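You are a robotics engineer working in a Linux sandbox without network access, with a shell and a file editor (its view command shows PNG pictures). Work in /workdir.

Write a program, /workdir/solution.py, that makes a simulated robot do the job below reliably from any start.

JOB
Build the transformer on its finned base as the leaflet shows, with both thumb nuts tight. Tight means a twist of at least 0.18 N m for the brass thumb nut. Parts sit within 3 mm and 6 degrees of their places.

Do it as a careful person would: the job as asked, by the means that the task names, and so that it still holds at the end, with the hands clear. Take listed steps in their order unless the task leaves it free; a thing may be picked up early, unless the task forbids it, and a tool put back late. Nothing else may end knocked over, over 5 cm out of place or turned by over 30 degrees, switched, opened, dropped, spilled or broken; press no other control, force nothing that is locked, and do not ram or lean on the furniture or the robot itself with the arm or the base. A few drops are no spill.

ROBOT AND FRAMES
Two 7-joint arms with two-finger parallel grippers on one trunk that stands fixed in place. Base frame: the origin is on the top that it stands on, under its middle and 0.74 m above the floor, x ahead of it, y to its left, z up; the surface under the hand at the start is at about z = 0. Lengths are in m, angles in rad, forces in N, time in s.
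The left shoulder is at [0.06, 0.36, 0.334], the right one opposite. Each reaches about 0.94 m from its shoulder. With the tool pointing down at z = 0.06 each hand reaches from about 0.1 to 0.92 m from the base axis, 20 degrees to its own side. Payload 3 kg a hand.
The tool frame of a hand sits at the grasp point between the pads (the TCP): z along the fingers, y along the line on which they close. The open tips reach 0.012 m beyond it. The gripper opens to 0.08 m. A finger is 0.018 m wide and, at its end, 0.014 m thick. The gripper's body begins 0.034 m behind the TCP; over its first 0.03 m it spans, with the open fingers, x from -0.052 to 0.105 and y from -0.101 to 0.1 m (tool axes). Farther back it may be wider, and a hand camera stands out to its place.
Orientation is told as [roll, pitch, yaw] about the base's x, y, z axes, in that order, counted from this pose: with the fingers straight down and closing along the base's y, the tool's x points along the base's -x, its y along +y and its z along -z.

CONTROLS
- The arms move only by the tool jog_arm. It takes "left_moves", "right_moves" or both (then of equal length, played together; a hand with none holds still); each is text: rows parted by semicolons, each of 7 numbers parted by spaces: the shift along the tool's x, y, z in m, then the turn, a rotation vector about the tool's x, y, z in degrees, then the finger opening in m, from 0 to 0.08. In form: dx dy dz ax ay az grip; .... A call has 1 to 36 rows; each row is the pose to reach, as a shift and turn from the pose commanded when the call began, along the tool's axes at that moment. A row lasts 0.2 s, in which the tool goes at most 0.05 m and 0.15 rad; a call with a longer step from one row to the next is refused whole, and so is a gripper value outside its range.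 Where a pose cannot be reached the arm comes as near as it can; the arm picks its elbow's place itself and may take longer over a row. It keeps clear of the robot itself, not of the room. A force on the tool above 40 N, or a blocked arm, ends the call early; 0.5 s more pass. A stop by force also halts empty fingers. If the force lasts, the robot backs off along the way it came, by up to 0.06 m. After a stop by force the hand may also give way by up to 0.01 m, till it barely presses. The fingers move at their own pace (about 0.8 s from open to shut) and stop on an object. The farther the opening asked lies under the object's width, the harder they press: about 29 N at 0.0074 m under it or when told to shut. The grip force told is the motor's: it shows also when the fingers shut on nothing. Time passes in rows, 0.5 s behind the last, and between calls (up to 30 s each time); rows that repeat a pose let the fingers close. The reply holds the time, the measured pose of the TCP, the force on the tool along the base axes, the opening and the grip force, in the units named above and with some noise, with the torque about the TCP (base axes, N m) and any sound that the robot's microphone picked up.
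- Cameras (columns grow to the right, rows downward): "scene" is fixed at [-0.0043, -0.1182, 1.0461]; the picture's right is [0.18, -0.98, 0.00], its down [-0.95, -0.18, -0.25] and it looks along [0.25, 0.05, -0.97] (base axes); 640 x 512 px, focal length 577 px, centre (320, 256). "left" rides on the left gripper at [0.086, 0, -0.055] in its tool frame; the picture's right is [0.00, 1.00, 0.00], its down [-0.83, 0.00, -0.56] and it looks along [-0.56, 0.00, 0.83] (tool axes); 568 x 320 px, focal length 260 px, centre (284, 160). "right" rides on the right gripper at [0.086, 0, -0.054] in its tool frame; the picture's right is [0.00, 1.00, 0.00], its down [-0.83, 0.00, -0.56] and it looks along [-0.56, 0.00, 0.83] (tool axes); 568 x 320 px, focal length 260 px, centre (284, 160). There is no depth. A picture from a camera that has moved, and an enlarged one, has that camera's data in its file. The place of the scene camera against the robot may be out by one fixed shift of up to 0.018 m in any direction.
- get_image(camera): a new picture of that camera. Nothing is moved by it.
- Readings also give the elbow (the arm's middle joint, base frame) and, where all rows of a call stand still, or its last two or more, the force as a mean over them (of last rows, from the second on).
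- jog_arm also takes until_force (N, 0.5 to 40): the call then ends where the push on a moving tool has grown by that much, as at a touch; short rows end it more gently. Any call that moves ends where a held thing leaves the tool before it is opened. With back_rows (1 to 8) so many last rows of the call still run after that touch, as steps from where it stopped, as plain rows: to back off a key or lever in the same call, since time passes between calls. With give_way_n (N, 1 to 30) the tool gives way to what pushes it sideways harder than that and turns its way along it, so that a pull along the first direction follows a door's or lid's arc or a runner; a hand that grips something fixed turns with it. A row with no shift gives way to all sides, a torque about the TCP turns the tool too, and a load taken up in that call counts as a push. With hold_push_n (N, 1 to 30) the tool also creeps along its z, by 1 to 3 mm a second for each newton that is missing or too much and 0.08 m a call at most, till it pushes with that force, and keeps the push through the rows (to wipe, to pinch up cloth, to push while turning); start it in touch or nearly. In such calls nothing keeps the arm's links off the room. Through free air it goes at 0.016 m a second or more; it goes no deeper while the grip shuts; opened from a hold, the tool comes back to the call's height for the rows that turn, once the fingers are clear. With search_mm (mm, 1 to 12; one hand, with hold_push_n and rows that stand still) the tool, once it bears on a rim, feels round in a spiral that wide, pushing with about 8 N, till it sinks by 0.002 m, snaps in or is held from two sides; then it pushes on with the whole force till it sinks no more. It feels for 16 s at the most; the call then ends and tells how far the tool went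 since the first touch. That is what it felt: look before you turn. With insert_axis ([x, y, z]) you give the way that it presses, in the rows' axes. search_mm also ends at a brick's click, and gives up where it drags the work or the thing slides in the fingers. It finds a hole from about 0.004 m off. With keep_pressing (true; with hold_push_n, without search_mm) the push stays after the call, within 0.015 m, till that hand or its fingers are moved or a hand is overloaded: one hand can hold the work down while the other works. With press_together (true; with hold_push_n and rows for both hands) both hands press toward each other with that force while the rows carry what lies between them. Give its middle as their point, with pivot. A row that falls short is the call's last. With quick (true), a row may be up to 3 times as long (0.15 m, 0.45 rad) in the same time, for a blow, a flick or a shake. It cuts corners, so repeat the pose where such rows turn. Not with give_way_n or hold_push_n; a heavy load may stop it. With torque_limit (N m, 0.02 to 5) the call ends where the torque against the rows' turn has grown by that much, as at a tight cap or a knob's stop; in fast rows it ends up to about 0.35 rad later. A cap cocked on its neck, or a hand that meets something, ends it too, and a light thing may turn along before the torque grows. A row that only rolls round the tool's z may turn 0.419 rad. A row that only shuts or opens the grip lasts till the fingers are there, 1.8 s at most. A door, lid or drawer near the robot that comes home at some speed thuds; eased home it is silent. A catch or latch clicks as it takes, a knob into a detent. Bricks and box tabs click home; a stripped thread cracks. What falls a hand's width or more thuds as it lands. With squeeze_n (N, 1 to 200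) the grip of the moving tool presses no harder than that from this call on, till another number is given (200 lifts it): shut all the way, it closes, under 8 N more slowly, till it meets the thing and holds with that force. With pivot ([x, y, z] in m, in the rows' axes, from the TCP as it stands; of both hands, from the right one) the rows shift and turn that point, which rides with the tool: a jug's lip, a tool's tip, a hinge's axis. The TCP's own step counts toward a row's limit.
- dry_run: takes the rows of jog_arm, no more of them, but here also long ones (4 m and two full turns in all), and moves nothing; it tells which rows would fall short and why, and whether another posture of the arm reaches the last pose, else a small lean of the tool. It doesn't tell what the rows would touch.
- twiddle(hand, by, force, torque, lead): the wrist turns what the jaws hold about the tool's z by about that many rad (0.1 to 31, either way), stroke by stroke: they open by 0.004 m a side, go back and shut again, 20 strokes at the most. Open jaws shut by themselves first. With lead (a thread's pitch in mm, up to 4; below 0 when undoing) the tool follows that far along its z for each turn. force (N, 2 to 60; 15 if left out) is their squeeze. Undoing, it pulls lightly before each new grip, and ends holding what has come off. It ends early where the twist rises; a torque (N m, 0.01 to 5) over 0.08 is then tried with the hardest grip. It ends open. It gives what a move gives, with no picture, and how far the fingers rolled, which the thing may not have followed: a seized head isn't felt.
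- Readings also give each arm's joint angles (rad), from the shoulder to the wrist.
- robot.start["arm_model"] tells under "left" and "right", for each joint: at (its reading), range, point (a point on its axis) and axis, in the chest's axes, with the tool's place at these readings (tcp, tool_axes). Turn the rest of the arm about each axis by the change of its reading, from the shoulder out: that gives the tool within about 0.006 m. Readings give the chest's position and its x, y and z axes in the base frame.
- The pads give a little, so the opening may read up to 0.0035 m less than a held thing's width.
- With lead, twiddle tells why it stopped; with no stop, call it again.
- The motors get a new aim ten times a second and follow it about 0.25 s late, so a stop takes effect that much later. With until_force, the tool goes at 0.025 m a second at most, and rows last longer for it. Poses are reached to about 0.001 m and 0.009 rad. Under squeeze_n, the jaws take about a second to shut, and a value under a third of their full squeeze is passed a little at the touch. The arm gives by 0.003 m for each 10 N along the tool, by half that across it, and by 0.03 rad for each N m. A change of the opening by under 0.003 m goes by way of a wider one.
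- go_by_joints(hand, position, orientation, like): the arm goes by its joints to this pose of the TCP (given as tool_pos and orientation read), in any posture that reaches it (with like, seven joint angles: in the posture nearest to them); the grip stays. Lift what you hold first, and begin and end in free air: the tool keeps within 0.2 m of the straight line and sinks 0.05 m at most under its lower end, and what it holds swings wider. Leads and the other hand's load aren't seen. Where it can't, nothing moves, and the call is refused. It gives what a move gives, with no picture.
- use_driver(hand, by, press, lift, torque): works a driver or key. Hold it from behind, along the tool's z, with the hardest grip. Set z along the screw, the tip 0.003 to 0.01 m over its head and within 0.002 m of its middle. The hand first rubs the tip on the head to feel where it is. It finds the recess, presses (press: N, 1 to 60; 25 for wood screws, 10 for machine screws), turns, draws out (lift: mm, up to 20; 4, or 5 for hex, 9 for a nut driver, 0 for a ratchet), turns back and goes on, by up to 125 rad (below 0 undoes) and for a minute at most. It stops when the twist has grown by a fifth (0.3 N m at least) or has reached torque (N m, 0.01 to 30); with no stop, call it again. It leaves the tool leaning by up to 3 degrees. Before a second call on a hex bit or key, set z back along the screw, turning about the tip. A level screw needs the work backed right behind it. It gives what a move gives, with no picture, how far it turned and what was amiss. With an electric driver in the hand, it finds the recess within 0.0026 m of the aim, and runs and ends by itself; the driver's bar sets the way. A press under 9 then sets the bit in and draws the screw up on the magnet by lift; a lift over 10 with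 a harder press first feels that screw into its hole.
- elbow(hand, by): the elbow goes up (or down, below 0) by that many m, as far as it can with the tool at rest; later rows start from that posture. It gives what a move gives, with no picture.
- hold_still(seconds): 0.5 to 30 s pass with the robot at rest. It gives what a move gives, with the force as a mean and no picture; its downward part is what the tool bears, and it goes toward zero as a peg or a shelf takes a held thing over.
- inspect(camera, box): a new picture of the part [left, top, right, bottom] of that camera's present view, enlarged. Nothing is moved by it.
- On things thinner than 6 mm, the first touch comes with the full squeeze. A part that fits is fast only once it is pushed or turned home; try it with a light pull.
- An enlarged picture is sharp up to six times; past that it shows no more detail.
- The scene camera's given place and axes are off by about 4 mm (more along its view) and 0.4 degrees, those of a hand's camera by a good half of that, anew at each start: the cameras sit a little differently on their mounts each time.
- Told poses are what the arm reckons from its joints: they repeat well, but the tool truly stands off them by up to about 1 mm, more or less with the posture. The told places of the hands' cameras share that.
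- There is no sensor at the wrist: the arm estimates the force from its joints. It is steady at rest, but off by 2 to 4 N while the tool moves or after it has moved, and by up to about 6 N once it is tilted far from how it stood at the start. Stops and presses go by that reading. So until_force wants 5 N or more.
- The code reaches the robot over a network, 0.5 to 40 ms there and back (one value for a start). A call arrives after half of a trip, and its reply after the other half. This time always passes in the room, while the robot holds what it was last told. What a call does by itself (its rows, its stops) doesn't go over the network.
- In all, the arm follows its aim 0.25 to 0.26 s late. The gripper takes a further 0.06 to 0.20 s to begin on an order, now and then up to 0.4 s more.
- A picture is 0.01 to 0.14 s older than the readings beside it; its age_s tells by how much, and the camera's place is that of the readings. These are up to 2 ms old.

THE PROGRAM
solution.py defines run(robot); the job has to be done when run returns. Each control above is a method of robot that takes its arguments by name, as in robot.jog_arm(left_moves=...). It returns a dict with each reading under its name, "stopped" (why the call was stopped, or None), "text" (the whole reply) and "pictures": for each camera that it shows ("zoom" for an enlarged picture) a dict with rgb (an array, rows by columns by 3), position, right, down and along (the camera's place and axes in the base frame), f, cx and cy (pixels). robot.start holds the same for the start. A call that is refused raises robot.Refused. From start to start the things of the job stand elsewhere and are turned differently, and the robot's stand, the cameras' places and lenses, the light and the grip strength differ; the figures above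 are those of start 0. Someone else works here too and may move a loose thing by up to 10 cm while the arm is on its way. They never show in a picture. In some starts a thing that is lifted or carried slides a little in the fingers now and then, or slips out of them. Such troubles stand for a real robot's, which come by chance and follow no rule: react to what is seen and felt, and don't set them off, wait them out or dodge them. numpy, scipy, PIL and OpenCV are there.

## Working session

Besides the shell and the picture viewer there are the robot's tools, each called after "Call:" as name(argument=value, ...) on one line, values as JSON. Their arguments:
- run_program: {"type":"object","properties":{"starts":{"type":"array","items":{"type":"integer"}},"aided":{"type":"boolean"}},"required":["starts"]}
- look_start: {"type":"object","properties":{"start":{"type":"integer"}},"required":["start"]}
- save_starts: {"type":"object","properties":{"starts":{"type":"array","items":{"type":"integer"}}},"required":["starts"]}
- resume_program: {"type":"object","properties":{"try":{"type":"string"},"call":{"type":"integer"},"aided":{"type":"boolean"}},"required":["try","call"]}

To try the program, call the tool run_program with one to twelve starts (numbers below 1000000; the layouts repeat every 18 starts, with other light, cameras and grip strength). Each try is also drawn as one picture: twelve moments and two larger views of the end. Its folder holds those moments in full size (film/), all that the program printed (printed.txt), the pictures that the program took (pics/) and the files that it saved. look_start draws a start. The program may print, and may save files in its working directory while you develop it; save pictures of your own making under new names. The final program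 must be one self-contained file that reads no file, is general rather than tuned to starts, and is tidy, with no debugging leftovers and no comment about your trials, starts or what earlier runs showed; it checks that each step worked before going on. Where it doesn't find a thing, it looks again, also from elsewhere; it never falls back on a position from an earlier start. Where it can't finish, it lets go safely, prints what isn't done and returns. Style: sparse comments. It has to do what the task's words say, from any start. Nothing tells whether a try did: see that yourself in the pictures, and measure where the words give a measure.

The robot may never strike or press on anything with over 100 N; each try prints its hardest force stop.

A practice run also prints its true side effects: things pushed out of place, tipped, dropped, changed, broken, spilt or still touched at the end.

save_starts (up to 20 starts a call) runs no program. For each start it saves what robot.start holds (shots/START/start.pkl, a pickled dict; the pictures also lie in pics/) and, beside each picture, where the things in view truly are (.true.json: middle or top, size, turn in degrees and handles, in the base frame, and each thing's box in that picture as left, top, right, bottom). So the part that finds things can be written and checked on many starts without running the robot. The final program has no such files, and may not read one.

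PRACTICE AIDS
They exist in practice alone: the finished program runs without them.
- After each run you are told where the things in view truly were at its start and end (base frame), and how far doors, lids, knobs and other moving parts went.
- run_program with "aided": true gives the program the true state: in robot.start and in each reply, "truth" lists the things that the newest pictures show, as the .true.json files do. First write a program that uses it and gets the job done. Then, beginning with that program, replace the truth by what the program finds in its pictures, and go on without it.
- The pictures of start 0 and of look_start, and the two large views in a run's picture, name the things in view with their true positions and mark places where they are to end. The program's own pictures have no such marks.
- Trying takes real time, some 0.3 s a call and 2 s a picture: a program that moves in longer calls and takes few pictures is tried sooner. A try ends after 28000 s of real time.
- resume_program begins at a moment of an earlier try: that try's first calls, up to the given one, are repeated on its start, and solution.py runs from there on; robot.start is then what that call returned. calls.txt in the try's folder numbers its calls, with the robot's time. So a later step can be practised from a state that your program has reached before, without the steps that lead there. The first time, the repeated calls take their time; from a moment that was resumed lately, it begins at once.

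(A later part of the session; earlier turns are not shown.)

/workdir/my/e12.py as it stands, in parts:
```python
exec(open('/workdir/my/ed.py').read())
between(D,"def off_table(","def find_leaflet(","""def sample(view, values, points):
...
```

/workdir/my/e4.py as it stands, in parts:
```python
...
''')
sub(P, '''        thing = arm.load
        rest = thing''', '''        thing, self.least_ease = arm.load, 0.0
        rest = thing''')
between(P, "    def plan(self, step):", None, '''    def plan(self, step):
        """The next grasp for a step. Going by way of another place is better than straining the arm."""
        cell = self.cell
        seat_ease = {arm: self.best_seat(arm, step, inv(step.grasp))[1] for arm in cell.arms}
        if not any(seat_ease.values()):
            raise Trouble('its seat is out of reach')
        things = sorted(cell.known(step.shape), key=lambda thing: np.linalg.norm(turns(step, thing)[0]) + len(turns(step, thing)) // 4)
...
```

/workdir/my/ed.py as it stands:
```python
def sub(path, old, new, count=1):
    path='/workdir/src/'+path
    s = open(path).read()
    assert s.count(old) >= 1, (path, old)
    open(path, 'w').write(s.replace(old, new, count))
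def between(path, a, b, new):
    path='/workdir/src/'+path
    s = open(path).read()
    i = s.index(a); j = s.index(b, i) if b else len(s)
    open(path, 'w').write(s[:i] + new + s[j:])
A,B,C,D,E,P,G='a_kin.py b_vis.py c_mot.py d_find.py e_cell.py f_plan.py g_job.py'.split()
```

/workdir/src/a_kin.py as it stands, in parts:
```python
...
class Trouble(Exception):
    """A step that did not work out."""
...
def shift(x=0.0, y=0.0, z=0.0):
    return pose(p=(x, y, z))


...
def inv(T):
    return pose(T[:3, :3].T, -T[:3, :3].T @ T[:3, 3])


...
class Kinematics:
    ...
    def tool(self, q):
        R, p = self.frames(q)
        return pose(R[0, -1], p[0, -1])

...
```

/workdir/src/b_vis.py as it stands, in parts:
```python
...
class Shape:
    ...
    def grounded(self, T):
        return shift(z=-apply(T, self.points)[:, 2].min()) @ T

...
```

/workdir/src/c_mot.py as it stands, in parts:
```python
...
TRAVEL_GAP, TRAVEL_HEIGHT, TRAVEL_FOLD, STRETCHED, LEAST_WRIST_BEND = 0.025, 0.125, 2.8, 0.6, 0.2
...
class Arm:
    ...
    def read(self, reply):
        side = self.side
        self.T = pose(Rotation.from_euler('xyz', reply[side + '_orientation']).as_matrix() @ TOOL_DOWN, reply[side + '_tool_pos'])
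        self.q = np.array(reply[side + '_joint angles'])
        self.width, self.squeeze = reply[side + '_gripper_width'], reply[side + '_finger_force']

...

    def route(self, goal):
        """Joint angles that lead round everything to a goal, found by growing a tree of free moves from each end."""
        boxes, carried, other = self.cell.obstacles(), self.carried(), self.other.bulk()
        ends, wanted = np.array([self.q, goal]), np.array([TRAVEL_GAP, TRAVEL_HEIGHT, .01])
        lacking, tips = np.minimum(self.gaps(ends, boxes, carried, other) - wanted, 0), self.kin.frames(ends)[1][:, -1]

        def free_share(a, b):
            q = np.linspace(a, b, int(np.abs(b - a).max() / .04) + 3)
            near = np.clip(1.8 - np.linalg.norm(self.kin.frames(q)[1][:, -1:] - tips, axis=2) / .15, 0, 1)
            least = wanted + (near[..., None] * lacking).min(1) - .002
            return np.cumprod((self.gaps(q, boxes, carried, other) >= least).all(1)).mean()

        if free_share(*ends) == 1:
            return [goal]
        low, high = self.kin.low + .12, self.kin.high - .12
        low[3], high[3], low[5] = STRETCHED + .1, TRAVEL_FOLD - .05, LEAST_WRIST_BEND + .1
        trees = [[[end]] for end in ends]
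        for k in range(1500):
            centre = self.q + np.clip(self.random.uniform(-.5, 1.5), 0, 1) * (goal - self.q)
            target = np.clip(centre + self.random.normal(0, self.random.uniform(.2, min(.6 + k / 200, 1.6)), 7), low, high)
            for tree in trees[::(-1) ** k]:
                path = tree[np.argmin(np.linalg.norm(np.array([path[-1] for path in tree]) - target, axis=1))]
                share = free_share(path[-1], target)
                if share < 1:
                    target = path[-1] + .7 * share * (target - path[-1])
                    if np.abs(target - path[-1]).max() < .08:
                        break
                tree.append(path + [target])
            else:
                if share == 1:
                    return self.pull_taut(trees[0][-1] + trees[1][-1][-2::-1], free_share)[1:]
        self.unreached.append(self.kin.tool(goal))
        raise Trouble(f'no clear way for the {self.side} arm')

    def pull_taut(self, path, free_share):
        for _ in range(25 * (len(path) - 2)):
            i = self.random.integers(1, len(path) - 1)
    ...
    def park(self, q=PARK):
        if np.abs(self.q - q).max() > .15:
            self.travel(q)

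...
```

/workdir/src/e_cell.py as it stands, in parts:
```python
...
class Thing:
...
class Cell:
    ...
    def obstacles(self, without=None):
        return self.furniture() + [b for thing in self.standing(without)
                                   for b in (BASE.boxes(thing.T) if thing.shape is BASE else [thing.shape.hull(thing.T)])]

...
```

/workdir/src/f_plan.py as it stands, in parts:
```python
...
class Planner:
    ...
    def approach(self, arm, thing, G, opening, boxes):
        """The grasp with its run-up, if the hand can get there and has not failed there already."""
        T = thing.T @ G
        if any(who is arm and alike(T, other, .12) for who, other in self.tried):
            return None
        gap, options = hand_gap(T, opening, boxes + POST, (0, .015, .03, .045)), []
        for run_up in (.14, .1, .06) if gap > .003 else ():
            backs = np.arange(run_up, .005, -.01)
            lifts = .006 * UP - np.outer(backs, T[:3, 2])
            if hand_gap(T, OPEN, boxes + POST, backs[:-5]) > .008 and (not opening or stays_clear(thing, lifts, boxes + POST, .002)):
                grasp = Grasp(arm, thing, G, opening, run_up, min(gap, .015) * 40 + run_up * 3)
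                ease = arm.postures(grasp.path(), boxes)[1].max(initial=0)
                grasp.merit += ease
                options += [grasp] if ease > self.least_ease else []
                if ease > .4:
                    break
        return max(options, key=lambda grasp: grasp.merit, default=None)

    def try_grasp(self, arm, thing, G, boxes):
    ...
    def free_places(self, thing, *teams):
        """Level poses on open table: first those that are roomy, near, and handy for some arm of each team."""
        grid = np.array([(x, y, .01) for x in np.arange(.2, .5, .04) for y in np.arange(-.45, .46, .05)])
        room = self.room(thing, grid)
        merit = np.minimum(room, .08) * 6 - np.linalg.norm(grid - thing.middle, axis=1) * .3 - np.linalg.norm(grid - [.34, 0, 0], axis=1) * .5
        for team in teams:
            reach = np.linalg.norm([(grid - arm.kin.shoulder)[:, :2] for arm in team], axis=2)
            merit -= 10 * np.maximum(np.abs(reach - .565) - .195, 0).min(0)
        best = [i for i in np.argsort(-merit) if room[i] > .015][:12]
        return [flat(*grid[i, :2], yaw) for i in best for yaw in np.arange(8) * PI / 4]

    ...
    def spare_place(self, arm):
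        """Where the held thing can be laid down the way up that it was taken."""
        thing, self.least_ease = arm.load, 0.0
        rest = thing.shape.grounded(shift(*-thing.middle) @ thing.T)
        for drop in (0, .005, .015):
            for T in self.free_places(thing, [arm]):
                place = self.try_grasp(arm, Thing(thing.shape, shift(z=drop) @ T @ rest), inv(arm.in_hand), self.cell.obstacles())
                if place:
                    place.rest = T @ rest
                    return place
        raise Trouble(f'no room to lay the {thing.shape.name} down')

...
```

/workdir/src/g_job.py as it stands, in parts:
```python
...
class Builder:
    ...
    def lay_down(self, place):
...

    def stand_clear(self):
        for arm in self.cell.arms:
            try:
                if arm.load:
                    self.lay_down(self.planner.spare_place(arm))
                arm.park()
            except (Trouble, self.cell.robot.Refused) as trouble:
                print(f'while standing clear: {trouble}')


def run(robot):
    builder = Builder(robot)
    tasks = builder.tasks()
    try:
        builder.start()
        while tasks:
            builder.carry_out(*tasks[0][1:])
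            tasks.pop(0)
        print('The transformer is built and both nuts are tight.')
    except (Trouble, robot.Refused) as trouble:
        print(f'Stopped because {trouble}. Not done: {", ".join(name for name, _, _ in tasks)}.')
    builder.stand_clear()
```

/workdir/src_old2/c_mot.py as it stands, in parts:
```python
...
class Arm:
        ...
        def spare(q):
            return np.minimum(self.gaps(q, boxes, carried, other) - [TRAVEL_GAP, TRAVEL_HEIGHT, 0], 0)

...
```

```bash
cd /workdir; python3 - <<'EOF'
exec(open('my/ed.py').read())
sub(C,'''    def route(self, goal):
        """Joint angles that lead round everything to a goal, found by growing a tree of free moves from each end."""
''','''    def route(self, goal):
        """Joint angles that lead round everything to a goal, if possible with room to spare."""
        path = self.search(goal, .02, 300) or self.search(goal, .01, 1500)
        if not path:
            self.unreached.append(self.kin.tool(goal))
            raise Trouble(f'no clear way for the {self.side} arm')
        return path

    def search(self, goal, spare, rounds):
        """Grows a tree of free moves from each end till the two meet."""
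''')
sub(C,"np.array([TRAVEL_GAP, TRAVEL_HEIGHT, .01])","np.array([TRAVEL_GAP, TRAVEL_HEIGHT, spare])")
sub(C,"for k in range(1500):","for k in range(rounds):")
sub(C,"""[1:]
        self.unreached.append(self.kin.tool(goal))
        raise Trouble(f'no clear way for the {self.side} arm')

    def pull_taut""","""[1:]
        return None

    def pull_taut""")
sub(P,"""        for team in teams:
            reach = np.linalg.norm([(grid - arm.kin.shoulder)[:, :2] for arm in team], axis=2)
            merit -= 10 * np.maximum(np.abs(reach - .565) - .195, 0).min(0)
""","""        reach = {arm: np.linalg.norm((grid - arm.kin.shoulder)[:, :2], axis=1) for arm in self.cell.arms}
        merit -= 10 * np.maximum(.26 - np.minimum(*reach.values()), 0)
        for team in teams:
            merit -= 10 * np.min([np.maximum(np.abs(reach[arm] - .565) - .195, 0) for arm in team], 0)
""")
between(P,"        thing, self.least_ease = arm.load, 0.0","        raise Trouble(f'no room","""        thing = arm.load
        rest = thing.shape.grounded(shift(*-thing.middle) @ thing.T)
        for self.least_ease, drop in product((.7, .15, 0.0), (0, .005, .015)):
            for T in self.free_places(thing, [arm]):
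                place = self.try_grasp(arm, Thing(thing.shape, shift(z=drop) @ T @ rest), inv(arm.in_hand), self.cell.obstacles())
                if place:
                    place.rest = T @ rest
                    return place
""")
between(G,"    def stand_clear(self):","def run(robot)","""    def stand_clear(self):
        for arm in self.cell.arms * 3:
            try:
                if arm.load and arm.width > .004:
                    self.lay_down(self.planner.spare_place(arm))
                arm.park()
            except (Trouble, self.cell.robot.Refused) as trouble:
                print(f'while standing clear: {trouble}')


""")
EOF
OMP_NUM_THREADS=1 timeout 570 python3 my/t20.py 7 3 10 17 6 2 5 4 > my/t20.out; cut -c1-700 my/t20.out
```

```text
7: r3.3/4/1 | r3.5/2/1 | r1.4!0.15/NOROUTE r1.3!0.15/2(drag [-3 122 45|0 32 30] by [ 0.04 -0.01])r0.5/2([51 101 17|0 -26 -123] -> [322 340 17|0 -26 102])r3.5/3/1 | l1.9/4([141 -87 22|0 0 164] -> [280 -50 22|0 0 -16])r3.2/4/1 | l0.3!0.15/4([52 -169 17|0 17 103] -> [243 -46 17|0 17 -122])r3.3/2/2 | r1.5/3([425 -212 17|0 -26 83] -> [440 -300 17|0 -26 83])r3.5/1/4 | r1.6/3([297 -455 17|0 -26 160] -> [440 -350 17|0 -26 70])r3.5/1/5 68s
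3: l1.2/1(turn)l3.3/2/5 | r1.5!0.15/2(drag [137 236 34|0 -14 150] by [0.11 0.07])r3.3/2/2 | r3.5/1/1 | l2.0/3([215 -165 23|0 0 92] -> [440 -300 23|0 0 137])r3.3/1/1 | r2.0!0.15/1(drag [337 62 25|0 0 30] by [-0.03 -0.03])r3.5/2/2 | l1.8/3([338 -203 14|0 0 126] -> [280 -50 14|0 0 126])r3.3/3/2 | l1.1!0.15/3(drag [6 -166 34|0 32 60] by [ 0.04 -0.  ])l1.2/1([43 -168 17|0 17 36] -> [280 -100 17|0 17 36])l3.3/1/1 95s
10: l1.5/2([215 -171 23|0 -26 -173] -> [395 -246 18|0 53 142])r1.5/1([400 -250 17|0 -26 142] -> [480 -254 19|-0 53 -83])r3.5/3/1 | r3.5/1/1 | r2.1/1([240 322 17|0 -14 -171] -> [280 200 17|0 -14 -171])r3.5/1/2 | r1.1!0.15/2(drag [91 10 50|0 46 30] by [-0.02  0.08])r1.3/1(turn)r1.3/2([280 200 17|0 -14 57] -> [321 247 21|0 56 -78])r3.5/1/1 | r1.5/2([328 -400 17|-0 17 3] -> [280 200 17|-0 17 3])r3.5/4/1 | r3.5/1/1 | l1.3/2([178 -273 17|0 -26 -140] -> [325 -200 17|0 -26 175])l3.5/2/2 37s
17: l1.5/1(turn)l3.5/1/2 | r1.8/2([176 195 15|0 0 133] -> [320 350 14|0 0 133])r3.5/2/1 | r3.5/1/1 | r3.4/2/3 | r1.4!0.15/2(drag [161 -259 28|0 46 30] by [0.11 0.08])l3.2/2/2 | l3.5/2/1 | l3.4/1/3 44s
6: r3.0/2/1 | r2.8/1/1 | r1.6/1([130 221 17|-0 -14 112] -> [324 340 17|-0 -14 112])r3.5/2/1 | l2.0/2([307 -179 23|0 0 90] -> [320 -100 23|0 0 135])r3.3/3/1 | l1.6/2([137 -158 14|0 0 -93] -> [320 -100 14|0 0 -48])r3.3/3/1 | r3.5/1/1 | r3.1/2/2 16s
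2: r1.8/2([400 299 23|-0 0 -82] -> [320 350 23|-0 0 8])r3.5/2/1 | r3.5/1/1 | r2.0/1([209 272 17|-0 -14 109] -> [200 100 17|-0 -14 154])r3.5/1/1 | r3.5/2/3 | r1.3/2([360 31 17|-0 32 -4] -> [285 -0 17|-0 32 -4])r3.5/2/2 | r3.5/2/2 | l3.3/2/2 8s
5: r2.7/2/2 | r3.3/2/2 | r2.8/1/1 | r3.5/1/1 | r3.5/1/1 | l1.8/2([285 -222 15|-0 0 -90] -> [320 -0 14|-0 0 -90])r3.3/1/2 | l1.6/2([308 -398 16|-0 -14 -90] -> [320 -0 16|-0 -14 90])r3.3/2/1 12s
4: l2.7/2/2 | r1.9/1([210 54 14|0 0 176] -> [280 50 14|0 0 176])l3.3/2/1 | r2.1/2([311 280 17|0 0 -123] -> [360 100 17|0 0 -78])l3.3/2/1 | l3.1/1/1 | l1.3/1([484 -267 17|0 17 149] -> [281 45 17|0 17 -76])l3.5/1/1 | l3.5/2/1 | l3.3/2/1 8s
```

```bash
cd /workdir && ls && cat mk.sh && wc -l src/*.py && grep -n "_p(" src/*.py
```

```text
data
mk.sh
my
ov.sh
pics
runs
shots
solution.py
src
src_old1
src_old2
src_old3
src_old4
src_old5
src_old6
src_old7
src_old8
start0
#!/bin/bash
cd /workdir; cat src/[a-z]_*.py "$@" > solution.py; python3 -m py_compile solution.py && python3 -c "import solution"; rm -rf go.txt dev.txt fits.pkl __pycache__
  237 src/a_kin.py
  274 src/b_vis.py
  278 src/c_mot.py
  165 src/d_find.py
  209 src/e_cell.py
  319 src/f_plan.py
  438 src/g_job.py
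 1920 total
src/g_job.py:157:            _p('LEFT', left * 1e3)
src/g_job.py:190:                _p('FOUND', None if T is None else _show(inv(step.seat) @ T))
src/g_job.py:216:        _p('VERIFY', None if T is None else _show(inv(part.T) @ T))
src/g_job.py:239:        _p('NUT', _show(inv(step.seat) @ T))
src/g_job.py:312:            _p('TWIST', np.array(readings[-9:]), plateau(readings), np.degrees(np.arccos(min(1, heading @ cell.heading))))
src/g_job.py:334:            _p('WRUNG', twist)
```

```bash
cd /workdir && cat src/g_job.py
```

```text
# ---------------------------------------------------------------- the job

TIGHT, TWIST_MARGIN = 0.18, 0.02
LOOSE_GAP, OVERRUN, HOME = 0.0008, 0.0004, 0.0025
# The pads slide on the knurl before the base turns on the table: lightly squeezed, they only bring the nut home.
FULL_SQUEEZE, LIGHT_SQUEEZE, TIGHTENING_SQUEEZE = 200, 13, 29
DESCENT = THREAD / (2 * PI)


def between_pads(shape, in_hand, G):
    """Where a part comes to lie when the pads close on it: squared up and in the middle."""
    x, _, z = apply(in_hand, shape.middle)
    T = inv(G)
    return shift(*([x, 0, z] - apply(T, shape.middle))) @ T


def dragged(part):
    """The ways in which the base may have been turned along with a part on it."""
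    pivot = shift(*part.T[:2, 3])
    return [pivot @ spin(z=-a) @ inv(pivot) for a in np.arange(0, .3, .04)]


def plateau(readings, count=8):
    return np.convolve(readings, np.ones(count) / count, 'valid').max() if len(readings) >= count else 0.0


class Builder:
    def __init__(self, robot):
        self.cell = Cell(robot)
        self.planner = Planner(self.cell)

    # ---- taking and laying down

    def reach_for(self, grasp):
        """Brings the open hand round the thing, unless that turns out to lie otherwise than planned."""
        cell, arm, thing, G = self.cell, grasp.arm, grasp.thing, grasp.G
        self.planner.tried.append((arm, thing.T @ G))
        arm.go(grasp.path())
        arm.grip = grasp.opening
        cell.observe(arm)
        if thing not in cell.things or not cell.identify(arm, thing):
            return False
        if hand_gap(thing.T @ G, grasp.opening, cell.obstacles(thing)) < 0:
            return False
        arm.move(back(thing.T @ G, .035))
        cell.refit(arm, thing)
        arm.move(back(thing.T @ G, .018), .01)
        arm.feel_to(thing.T @ G)
        return True

    def pick(self, grasp):
        arm = grasp.arm
        self.grab(arm, grasp.thing, grasp.G)
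        self.cell.things.remove(grasp.thing)
        arm.expect_free(arm.jog(shift(z=.006) @ back(arm.T, grasp.run_up - .006), .02))
        self.planner.tried.clear()
        self.check_load(arm)
        if grasp.place:
            self.lay_down(grasp.place)

    def drag(self, grasp):
        arm, thing = grasp.arm, grasp.thing
        if not arm.jog(shift(z=-.009) @ arm.T, .001, until_force=5)['stopped']:
            raise Trouble(f'the {thing.shape.name} is not under the fingers')
        before = shift(z=-.002) @ arm.T
        arm.jog(before, .001)
        arm.jog(shift(*grasp.slide) @ before, .005, until_force=18)
        thing.T = shift(*(arm.T - before)[:2, 3]) @ thing.T
        arm.jog(shift(z=.012) @ arm.T, .004)
        arm.grip = .06
        arm.jog(back(arm.T, .05), .02)
        self.cell.identify(arm, thing)

    def grab(self, arm, thing, G):
        in_hand = inv(arm.T) @ thing.T
        arm.set_grip(0, squeeze_n=FULL_SQUEEZE)
        if not -.005 < arm.width - span(thing.shape, G) < .002:
            raise Trouble(f'the {thing.shape.name} is not in the grip')
        arm.load, arm.in_hand = thing, between_pads(thing.shape, in_hand, G)

    def check_load(self, arm, view=None):
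        """Measures how the held part sits between the pads."""
        shape = arm.load.shape
        if view is None:
            view = self.cell.look(arm, apply(arm.T @ arm.in_hand, shape.corners + SIGNS * .006))
        best = (None, 0)
        for slide, swing in ((0, 0), (-.003, 0), (.004, 0), (0, .15), (0, -.15), (.008, 0), (.004, .3), (.004, -.3)):
            guess = view.holder @ shift(z=slide) @ spin(y=swing) @ arm.in_hand
            stiffness = play(.002, (.05, .05, .001)) if shape.round else play(.002, (.008, .09, .008), arm.in_hand)
            T, share, _ = fit([view], shape, guess, stiffness, [(B, half + .001) for B, half in self.cell.screens()])
            if share > best[1]:
                best = (T, share)
            if best[1] > .8:
                break
        if best[1] < .5 or arm.width < .004:
            raise Trouble(f'the {shape.name} is not seen in the grip')
        arm.in_hand = inv(view.holder) @ best[0]

    def let_go(self, arm):
        arm.load = None
        arm.set_grip(arm.width + .014)

    def lay_down(self, place):
        cell, arm, thing = self.cell, place.arm, place.arm.load
        arm.go(place.path())
        try:
            self.check_load(arm)
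        except Trouble:
            if arm.width < .004:
                raise
        T = shift(z=.012) @ place.thing.T @ inv(arm.in_hand)
        arm.move(shift(z=max(0, .008 - headroom(T, arm.width))) @ T)
        depth = min(apply(arm.T @ arm.in_hand, thing.shape.points)[:, 2].min() + .002, headroom(arm.T, arm.width + .014) - .002)
        arm.jog(shift(z=-depth) @ arm.T, .002, until_force=6)
        thing.T = place.rest
        self.let_go(arm)
        cell.things.append(thing)
        arm.jog(shift(z=.01) @ back(arm.T, place.run_up), .02)
        cell.identify(arm, thing)

    # ---- seating

    def sight(self, arm, seat):
        """How far the held part's corners are from their seat, by one picture that shows both."""
        cell, corners = self.cell, arm.load.shape.corners
        view = cell.look(arm, np.vstack([apply(cell.base.T, BASE.corners * [1, 1, 0] + PLATE_TOP * UP),
                                         apply(arm.T @ arm.in_hand, corners)]))
        cell.refit(arm, cell.base, view)
        self.check_load(arm, view)
        return apply(view.holder @ arm.in_hand, corners) - apply(cell.base.T @ seat, corners)

    def line_up(self, arm, seat, height):
        for attempt in range(4):
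            arm.move(shift(z=height + .0025 * (3 - attempt)) @ self.cell.base.T @ seat @ inv(arm.in_hand), .015)
            if np.abs(self.sight(arm, seat)[:, :2]).max() < .0009:
                break

    def insert(self, arm, step):
        """Pushes the held part into its seat, and tells where on the base it then is."""
        cell = self.cell
        seat = self.planner.best_seat(arm, step, arm.in_hand)[0]
        if seat is None:
            raise Trouble('the seat is out of reach with this grip')
        arm.go(self.planner.seat_path(step, seat, arm.in_hand))
        cell.observe(arm)
        if not cell.known(BASE):
            raise Trouble('the base has been moved')
        cell.refit(arm, cell.base, reach=.006)
        self.check_load(arm)
        for attempt in range(3):
            self.line_up(arm, seat, step.entry + .003)
            arm.jog(shift(z=step.entry - .006) @ cell.base.T @ seat @ inv(arm.in_hand), .002, until_force=6)
            arm.press(np.clip(arm.squeeze / 3, 7, 12), 4 + int(step.entry / .003), give_way_n=2)
            left = self.sight(arm, seat)[:, 2]
            _p('LEFT', left * 1e3)
            if step.shape is NUT and step.entry - .005 < left.min() and left.max() < step.entry - .0007:
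                return shift(z=left.mean()) @ seat
            if step.shape is not NUT and left.max() < min(.002 + .002 * attempt, step.entry - .003):
                return seat
            arm.jog(shift(z=step.entry + .008 - left.min()) @ arm.T, .004)
        raise Trouble('it does not go in')

    def set_in(self, arm, step):
        part = Thing(step.shape, self.insert(arm, step))
        self.cell.built[step], arm.load = part, None
        if step.shape is NUT:
            self.stroke(arm, part, min(arm.roll_room()[1], 4))
            arm.move(self.centre_on(arm, step, .001), .01, .002)
        else:
            self.let_go(arm)
            arm.move(shift(z=.05) @ arm.T, .02, .008)

    def locate(self, arm, part, stiffness, rises=(0,)):
        """Where a part truly sits on the base, or None if it is not seen near its seat."""
        cell = self.cell
        view = cell.look(arm, cell.base.corners)
        cell.refit(arm, cell.base, view, changes=dragged(part))
        fits = [fit([view], part.shape, cell.base.T @ shift(z=rise) @ part.T, stiffness, cell.screens(part)) for rise in rises]
        T, share, _ = max(fits, key=lambda f: f[1])
        return inv(cell.base.T) @ T if share > .55 else None

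    def find_on_base(self, arm, step):
        """Looks for a part in or over its seat from other sides; one that is not there counts as lost."""
        cell, part = self.cell, self.cell.built[step]
        for yaw in (0, -1.2, 1.2):
            if cell.face_base(arm, yaw, .35):
                T = self.locate(arm, part, play(.004, .2), np.linspace(0, step.entry, 4) + step.seat[2, 3] - part.T[2, 3])
                _p('FOUND', None if T is None else _show(inv(step.seat) @ T))
                if T is not None:
                    return T
        del cell.built[step]
        raise Trouble('it is not in its place')

    def retake(self, arm, step, T):
        """Lifts a part that sits badly off the base again."""
        cell = self.cell
        thing = Thing(step.shape, cell.base.T @ T)
        grasps = [S @ step.grasp for S in step.shape.symmetries if (T @ S)[2, :3] @ step.seat[2, :3] > .8]
        G = next((G for G in grasps if arm.posture([shift(z=step.high) @ thing.T @ G, thing.T @ G]) is not None), None)
        if G is None:
            raise Trouble('it sits badly and is out of reach')
        arm.go([shift(z=step.high) @ thing.T @ G, thing.T @ G])
        arm.grip = span(step.shape, G) + .016
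        arm.move(back(thing.T @ G, .025))
        arm.feel_to(thing.T @ G)
        self.grab(arm, thing, G)
        del cell.built[step]
        arm.expect_free(arm.jog(shift(z=step.high) @ arm.T, .005, give_way_n=2))

    def verify(self, step):
        arm, part = self.nearest_arm(), self.cell.built[step]
        T = self.locate(arm, part, play(.003, .05))
        self.withdraw(arm)
        _p('VERIFY', None if T is None else _show(inv(part.T) @ T))
        if T is None or not same_pose(step.shape, T, part.T, .0035, .06):
            T = self.find_on_base(arm, step)
        if not same_pose(step.shape, T, part.T, .0035, .06):
            self.retake(arm, step, T)
            raise Trouble('it did not sit in its place')

    def nearest_arm(self):
        return min(self.cell.arms, key=lambda arm: np.linalg.norm(arm.T[:3, 3] - self.cell.base.middle) + (not arm.calibrated))

    def withdraw(self, arm):
        if arm.T[2, 3] < STUD_TOP + .055:
            arm.move(shift(z=STUD_TOP + .06 - arm.T[2, 3]) @ arm.T, .02, .01)

    # ---- the nuts

    def gauge(self, arm, step):
        """Measures how high a nut stands on its stud."""
        nut = self.cell.built[step]
        T = self.locate(arm, nut, play((.0003, .0003, .0015), (.01, .01, .001)), (0, -.0015))
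        if T is None:
            raise Trouble('the nut is not seen on its stud')
        height = T[2, 3] - step.seat[2, 3]
        _p('NUT', _show(inv(step.seat) @ T))
        nut.T = shift(z=height) @ step.seat
        return height

    def centre_on(self, arm, step, above=0.0):
        point = apply(self.cell.base.T @ self.cell.built[step].T, step.grasp[:3, 3]) + above * UP
        return pose(turn(righting(-arm.T[:3, 2])) @ arm.T[:3, :3], point)

    def hand_at(self, step):
        """An arm with its open hand round a nut that is on its stud."""
        cell, arm, in_hand = self.cell, self.nearest_arm(), inv(step.grasp)
        if np.linalg.norm((self.centre_on(arm, step) - arm.T)[:3, 3]) < .006:
            return arm
        options = {arm: self.planner.best_seat(arm, step, in_hand) for arm in cell.arms if arm.calibrated}
        arm = max(options, key=lambda arm: options[arm][1] * (1 + arm.busy))
        if options[arm][0] is None:
            raise Trouble('the nut is out of reach')
        path = self.planner.seat_path(step, options[arm][0], in_hand)
        arm.go(path)
        if self.locate(arm, cell.built[step], play(.001, .02), (0, -.002)) is None:
            T = self.find_on_base(arm, step)
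            if not same_pose(NUT, shift(z=(step.seat - T)[2, 3]) @ T, step.seat, .003, .15):
                self.retake(arm, step, T)
                raise Trouble('the nut was not on its stud')
            cell.built[step].T = shift(z=(T - step.seat)[2, 3]) @ step.seat
            arm.go(path)
        arm.grip = NUT.size[0] + .02
        self.gauge(arm, step)
        arm.move(self.centre_on(arm, step, .02))
        arm.feel_to(self.centre_on(arm, step))
        return arm

    def stroke(self, arm, nut, angle):
        arm.roll(angle, angle * DESCENT)
        nut.T = shift(z=-angle * DESCENT) @ nut.T
        self.let_go(arm)

    def run_down(self, arm, step, gap):
        """Spins a nut down its stud till it stands so high above the bar; below zero, till the pads slide on it."""
        starts, turned, goal = [], 0.0, np.inf
        for _ in range(80):
            arm.roll(arm.roll_room()[0])
            height = self.gauge(arm, step)
            if goal - turned > 2 * PI:
                starts.append(height + turned * DESCENT)
                goal = (np.median(starts[-3:]) - gap) / DESCENT
            if goal - turned < .3:
                return
            arm.move(self.centre_on(arm, step))
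            angle = min(arm.roll_room()[1], goal - turned)
            if angle < .25 or starts[-1] - starts[0] > .004:
                break
            arm.set_grip(0, squeeze_n=LIGHT_SQUEEZE)
            self.stroke(arm, self.cell.built[step], angle)
            turned += angle
            if goal - turned < .3:
                return
        raise Trouble('the nut does not go down')

    def wring(self, arm, step):
        """Turns a nut that is home till the pads slide on it, and tells the twist that it took."""
        cell = self.cell
        behind, ahead = arm.roll_room()
        arm.roll(max(behind, min(0, ahead - 3.2)) + .3)
        idle = np.mean([arm.roll(-.02) for _ in range(15)])
        if abs(self.gauge(arm, step)) > HOME:
            return 0.0
        arm.move(self.centre_on(arm, step))
        arm.set_grip(0, squeeze_n=TIGHTENING_SQUEEZE)
        heading, readings, changes = cell.heading, [], dragged(cell.built[step])
        for _ in range(min(8, int(arm.roll_room()[1] / .27))):
            readings += [arm.roll(.03, .00001) - idle for _ in range(9)]
            cell.refit(arm, cell.base, changes=changes)
            _p('TWIST', np.array(readings[-9:]), plateau(readings), np.degrees(np.arccos(min(1, heading @ cell.heading))))
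            if plateau(readings[:-9]) >= TIGHT + TWIST_MARGIN or heading @ cell.heading < np.cos(.1):
                break
        for _ in range(min(8, int(arm.roll_room()[1] / .15))):
            if heading @ cell.heading < np.cos(.05) or plateau(readings) > 1.7 * TIGHT:
                break
            arm.roll(.15)
            cell.refit(arm, cell.base, changes=changes)
        self.let_go(arm)
        return plateau(readings)

    def run_on(self, step):
        """Leaves a little play under the first nut, which would otherwise lever the bar up."""
        arm = self.hand_at(step)
        self.run_down(arm, step, LOOSE_GAP)
        self.withdraw(arm)

    def tighten(self, step):
        arm, twist = self.hand_at(step), 0.0
        for margin in (TWIST_MARGIN, 0, 0):
            self.run_down(arm, step, -OVERRUN)
            twist = max(twist, self.wring(arm, step))
            _p('WRUNG', twist)
            if twist >= TIGHT + margin:
                return self.withdraw(arm)
        raise Trouble(f'the twist came to only {twist:.2f} N m')

    def confirm(self, step):
        """Makes sure that a nut is still down on the bar now that the other one presses on it too."""
        arm = self.hand_at(step)
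        if abs(self.gauge(arm, step)) > HOME:
            return self.tighten(step)
        self.withdraw(arm)

    # ---- the order of things

    def advance(self, step):
        """Does what is next to bring a part to its seat."""
        cell = self.cell
        arm = next((arm for arm in cell.arms if arm.load), None)
        if arm is not None and same_pose(step.shape, inv(step.grasp), arm.in_hand, .01, .3):
            return self.set_in(arm, step)
        if arm is not None:
            return self.lay_down(self.planner.spare_place(arm))
        cell.survey((step.shape,))
        if not cell.known(step.shape):
            raise Trouble('it was not found')
        grasp = self.planner.plan(step)
        if grasp is None:
            cell.survey((step.shape,), spare=1)
            raise Trouble('no way to take hold of it')
        if not grasp.arm.calibrated:
            cell.calibrate(grasp.arm)
        elif self.reach_for(grasp):
            (self.pick if grasp.slide is None else self.drag)(grasp)

    def recover(self, step, lay_aside):
        """Takes the hands up, and notes what has left them."""
        cell = self.cell
        for arm in cell.arms:
            if arm.load and arm.width < .004:
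                arm.load = None
                if cell.known(BASE) and np.linalg.norm((arm.T - cell.base.T @ step.seat)[:2, 3]) < .03:
                    cell.built[step] = Thing(step.shape, step.seat)
            if arm.busy:
                if not arm.load:
                    arm.set_grip(max(arm.width + .012, .04))
                way = UP if arm.load or arm.T[2, 2] < -.97 else unit(.2 * UP - arm.T[:3, 2])
                if arm.T[2, 3] < .16:
                    arm.jog(shift(*way * (.17 - arm.T[2, 3])) @ arm.T, .02)
                cell.observe(arm)
            if arm.load and lay_aside:
                self.lay_down(self.planner.spare_place(arm))

    def carry_out(self, step, finish):
        cell, troubles, unsettled = self.cell, 0, False
        for _ in range(40):
            try:
                if unsettled:
                    unsettled = False
                    self.recover(step, troubles % 3 == 0)
                if troubles >= 9:
                    break
                cell.survey((BASE,))
                if not cell.known(BASE):
                    raise Trouble('the base was not found')
                if step in cell.built:
                    return finish(step)
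                self.advance(step)
            except (Trouble, cell.robot.Refused) as trouble:
                print(f'{step.name}: {trouble}')
                troubles, unsettled = troubles + 1, troubles < 11
        raise Trouble('it took too many tries')

    def start(self):
        arms = self.cell.arms
        arms[0].act('jog_arm', **{arm.side + '_moves': arm.rows(shift(z=.1) @ arm.T, .03) for arm in arms})
        self.cell.survey()

    def tasks(self):
        *stack, first, second = STEPS
        return ([(f'seat the {step.name}', step, self.verify) for step in stack] + [('put on the first nut', first, self.run_on)]
                + [(f'tighten the {step.name}', step, self.tighten) for step in (second, first)]
                + [('check the clamp', second, self.confirm)])

    def stand_clear(self):
        for arm in self.cell.arms * 3:
            try:
                if arm.load and arm.width > .004:
                    self.lay_down(self.planner.spare_place(arm))
                arm.park()
            except (Trouble, self.cell.robot.Refused) as trouble:
                print(f'while standing clear: {trouble}')


def run(robot):
    builder = Builder(robot)
    tasks = builder.tasks()
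    try:
        builder.start()
        while tasks:
            builder.carry_out(*tasks[0][1:])
            tasks.pop(0)
        print('The transformer is built and both nuts are tight.')
    except (Trouble, robot.Refused) as trouble:
        print(f'Stopped because {trouble}. Not done: {", ".join(name for name, _, _ in tasks)}.')
    builder.stand_clear()
```

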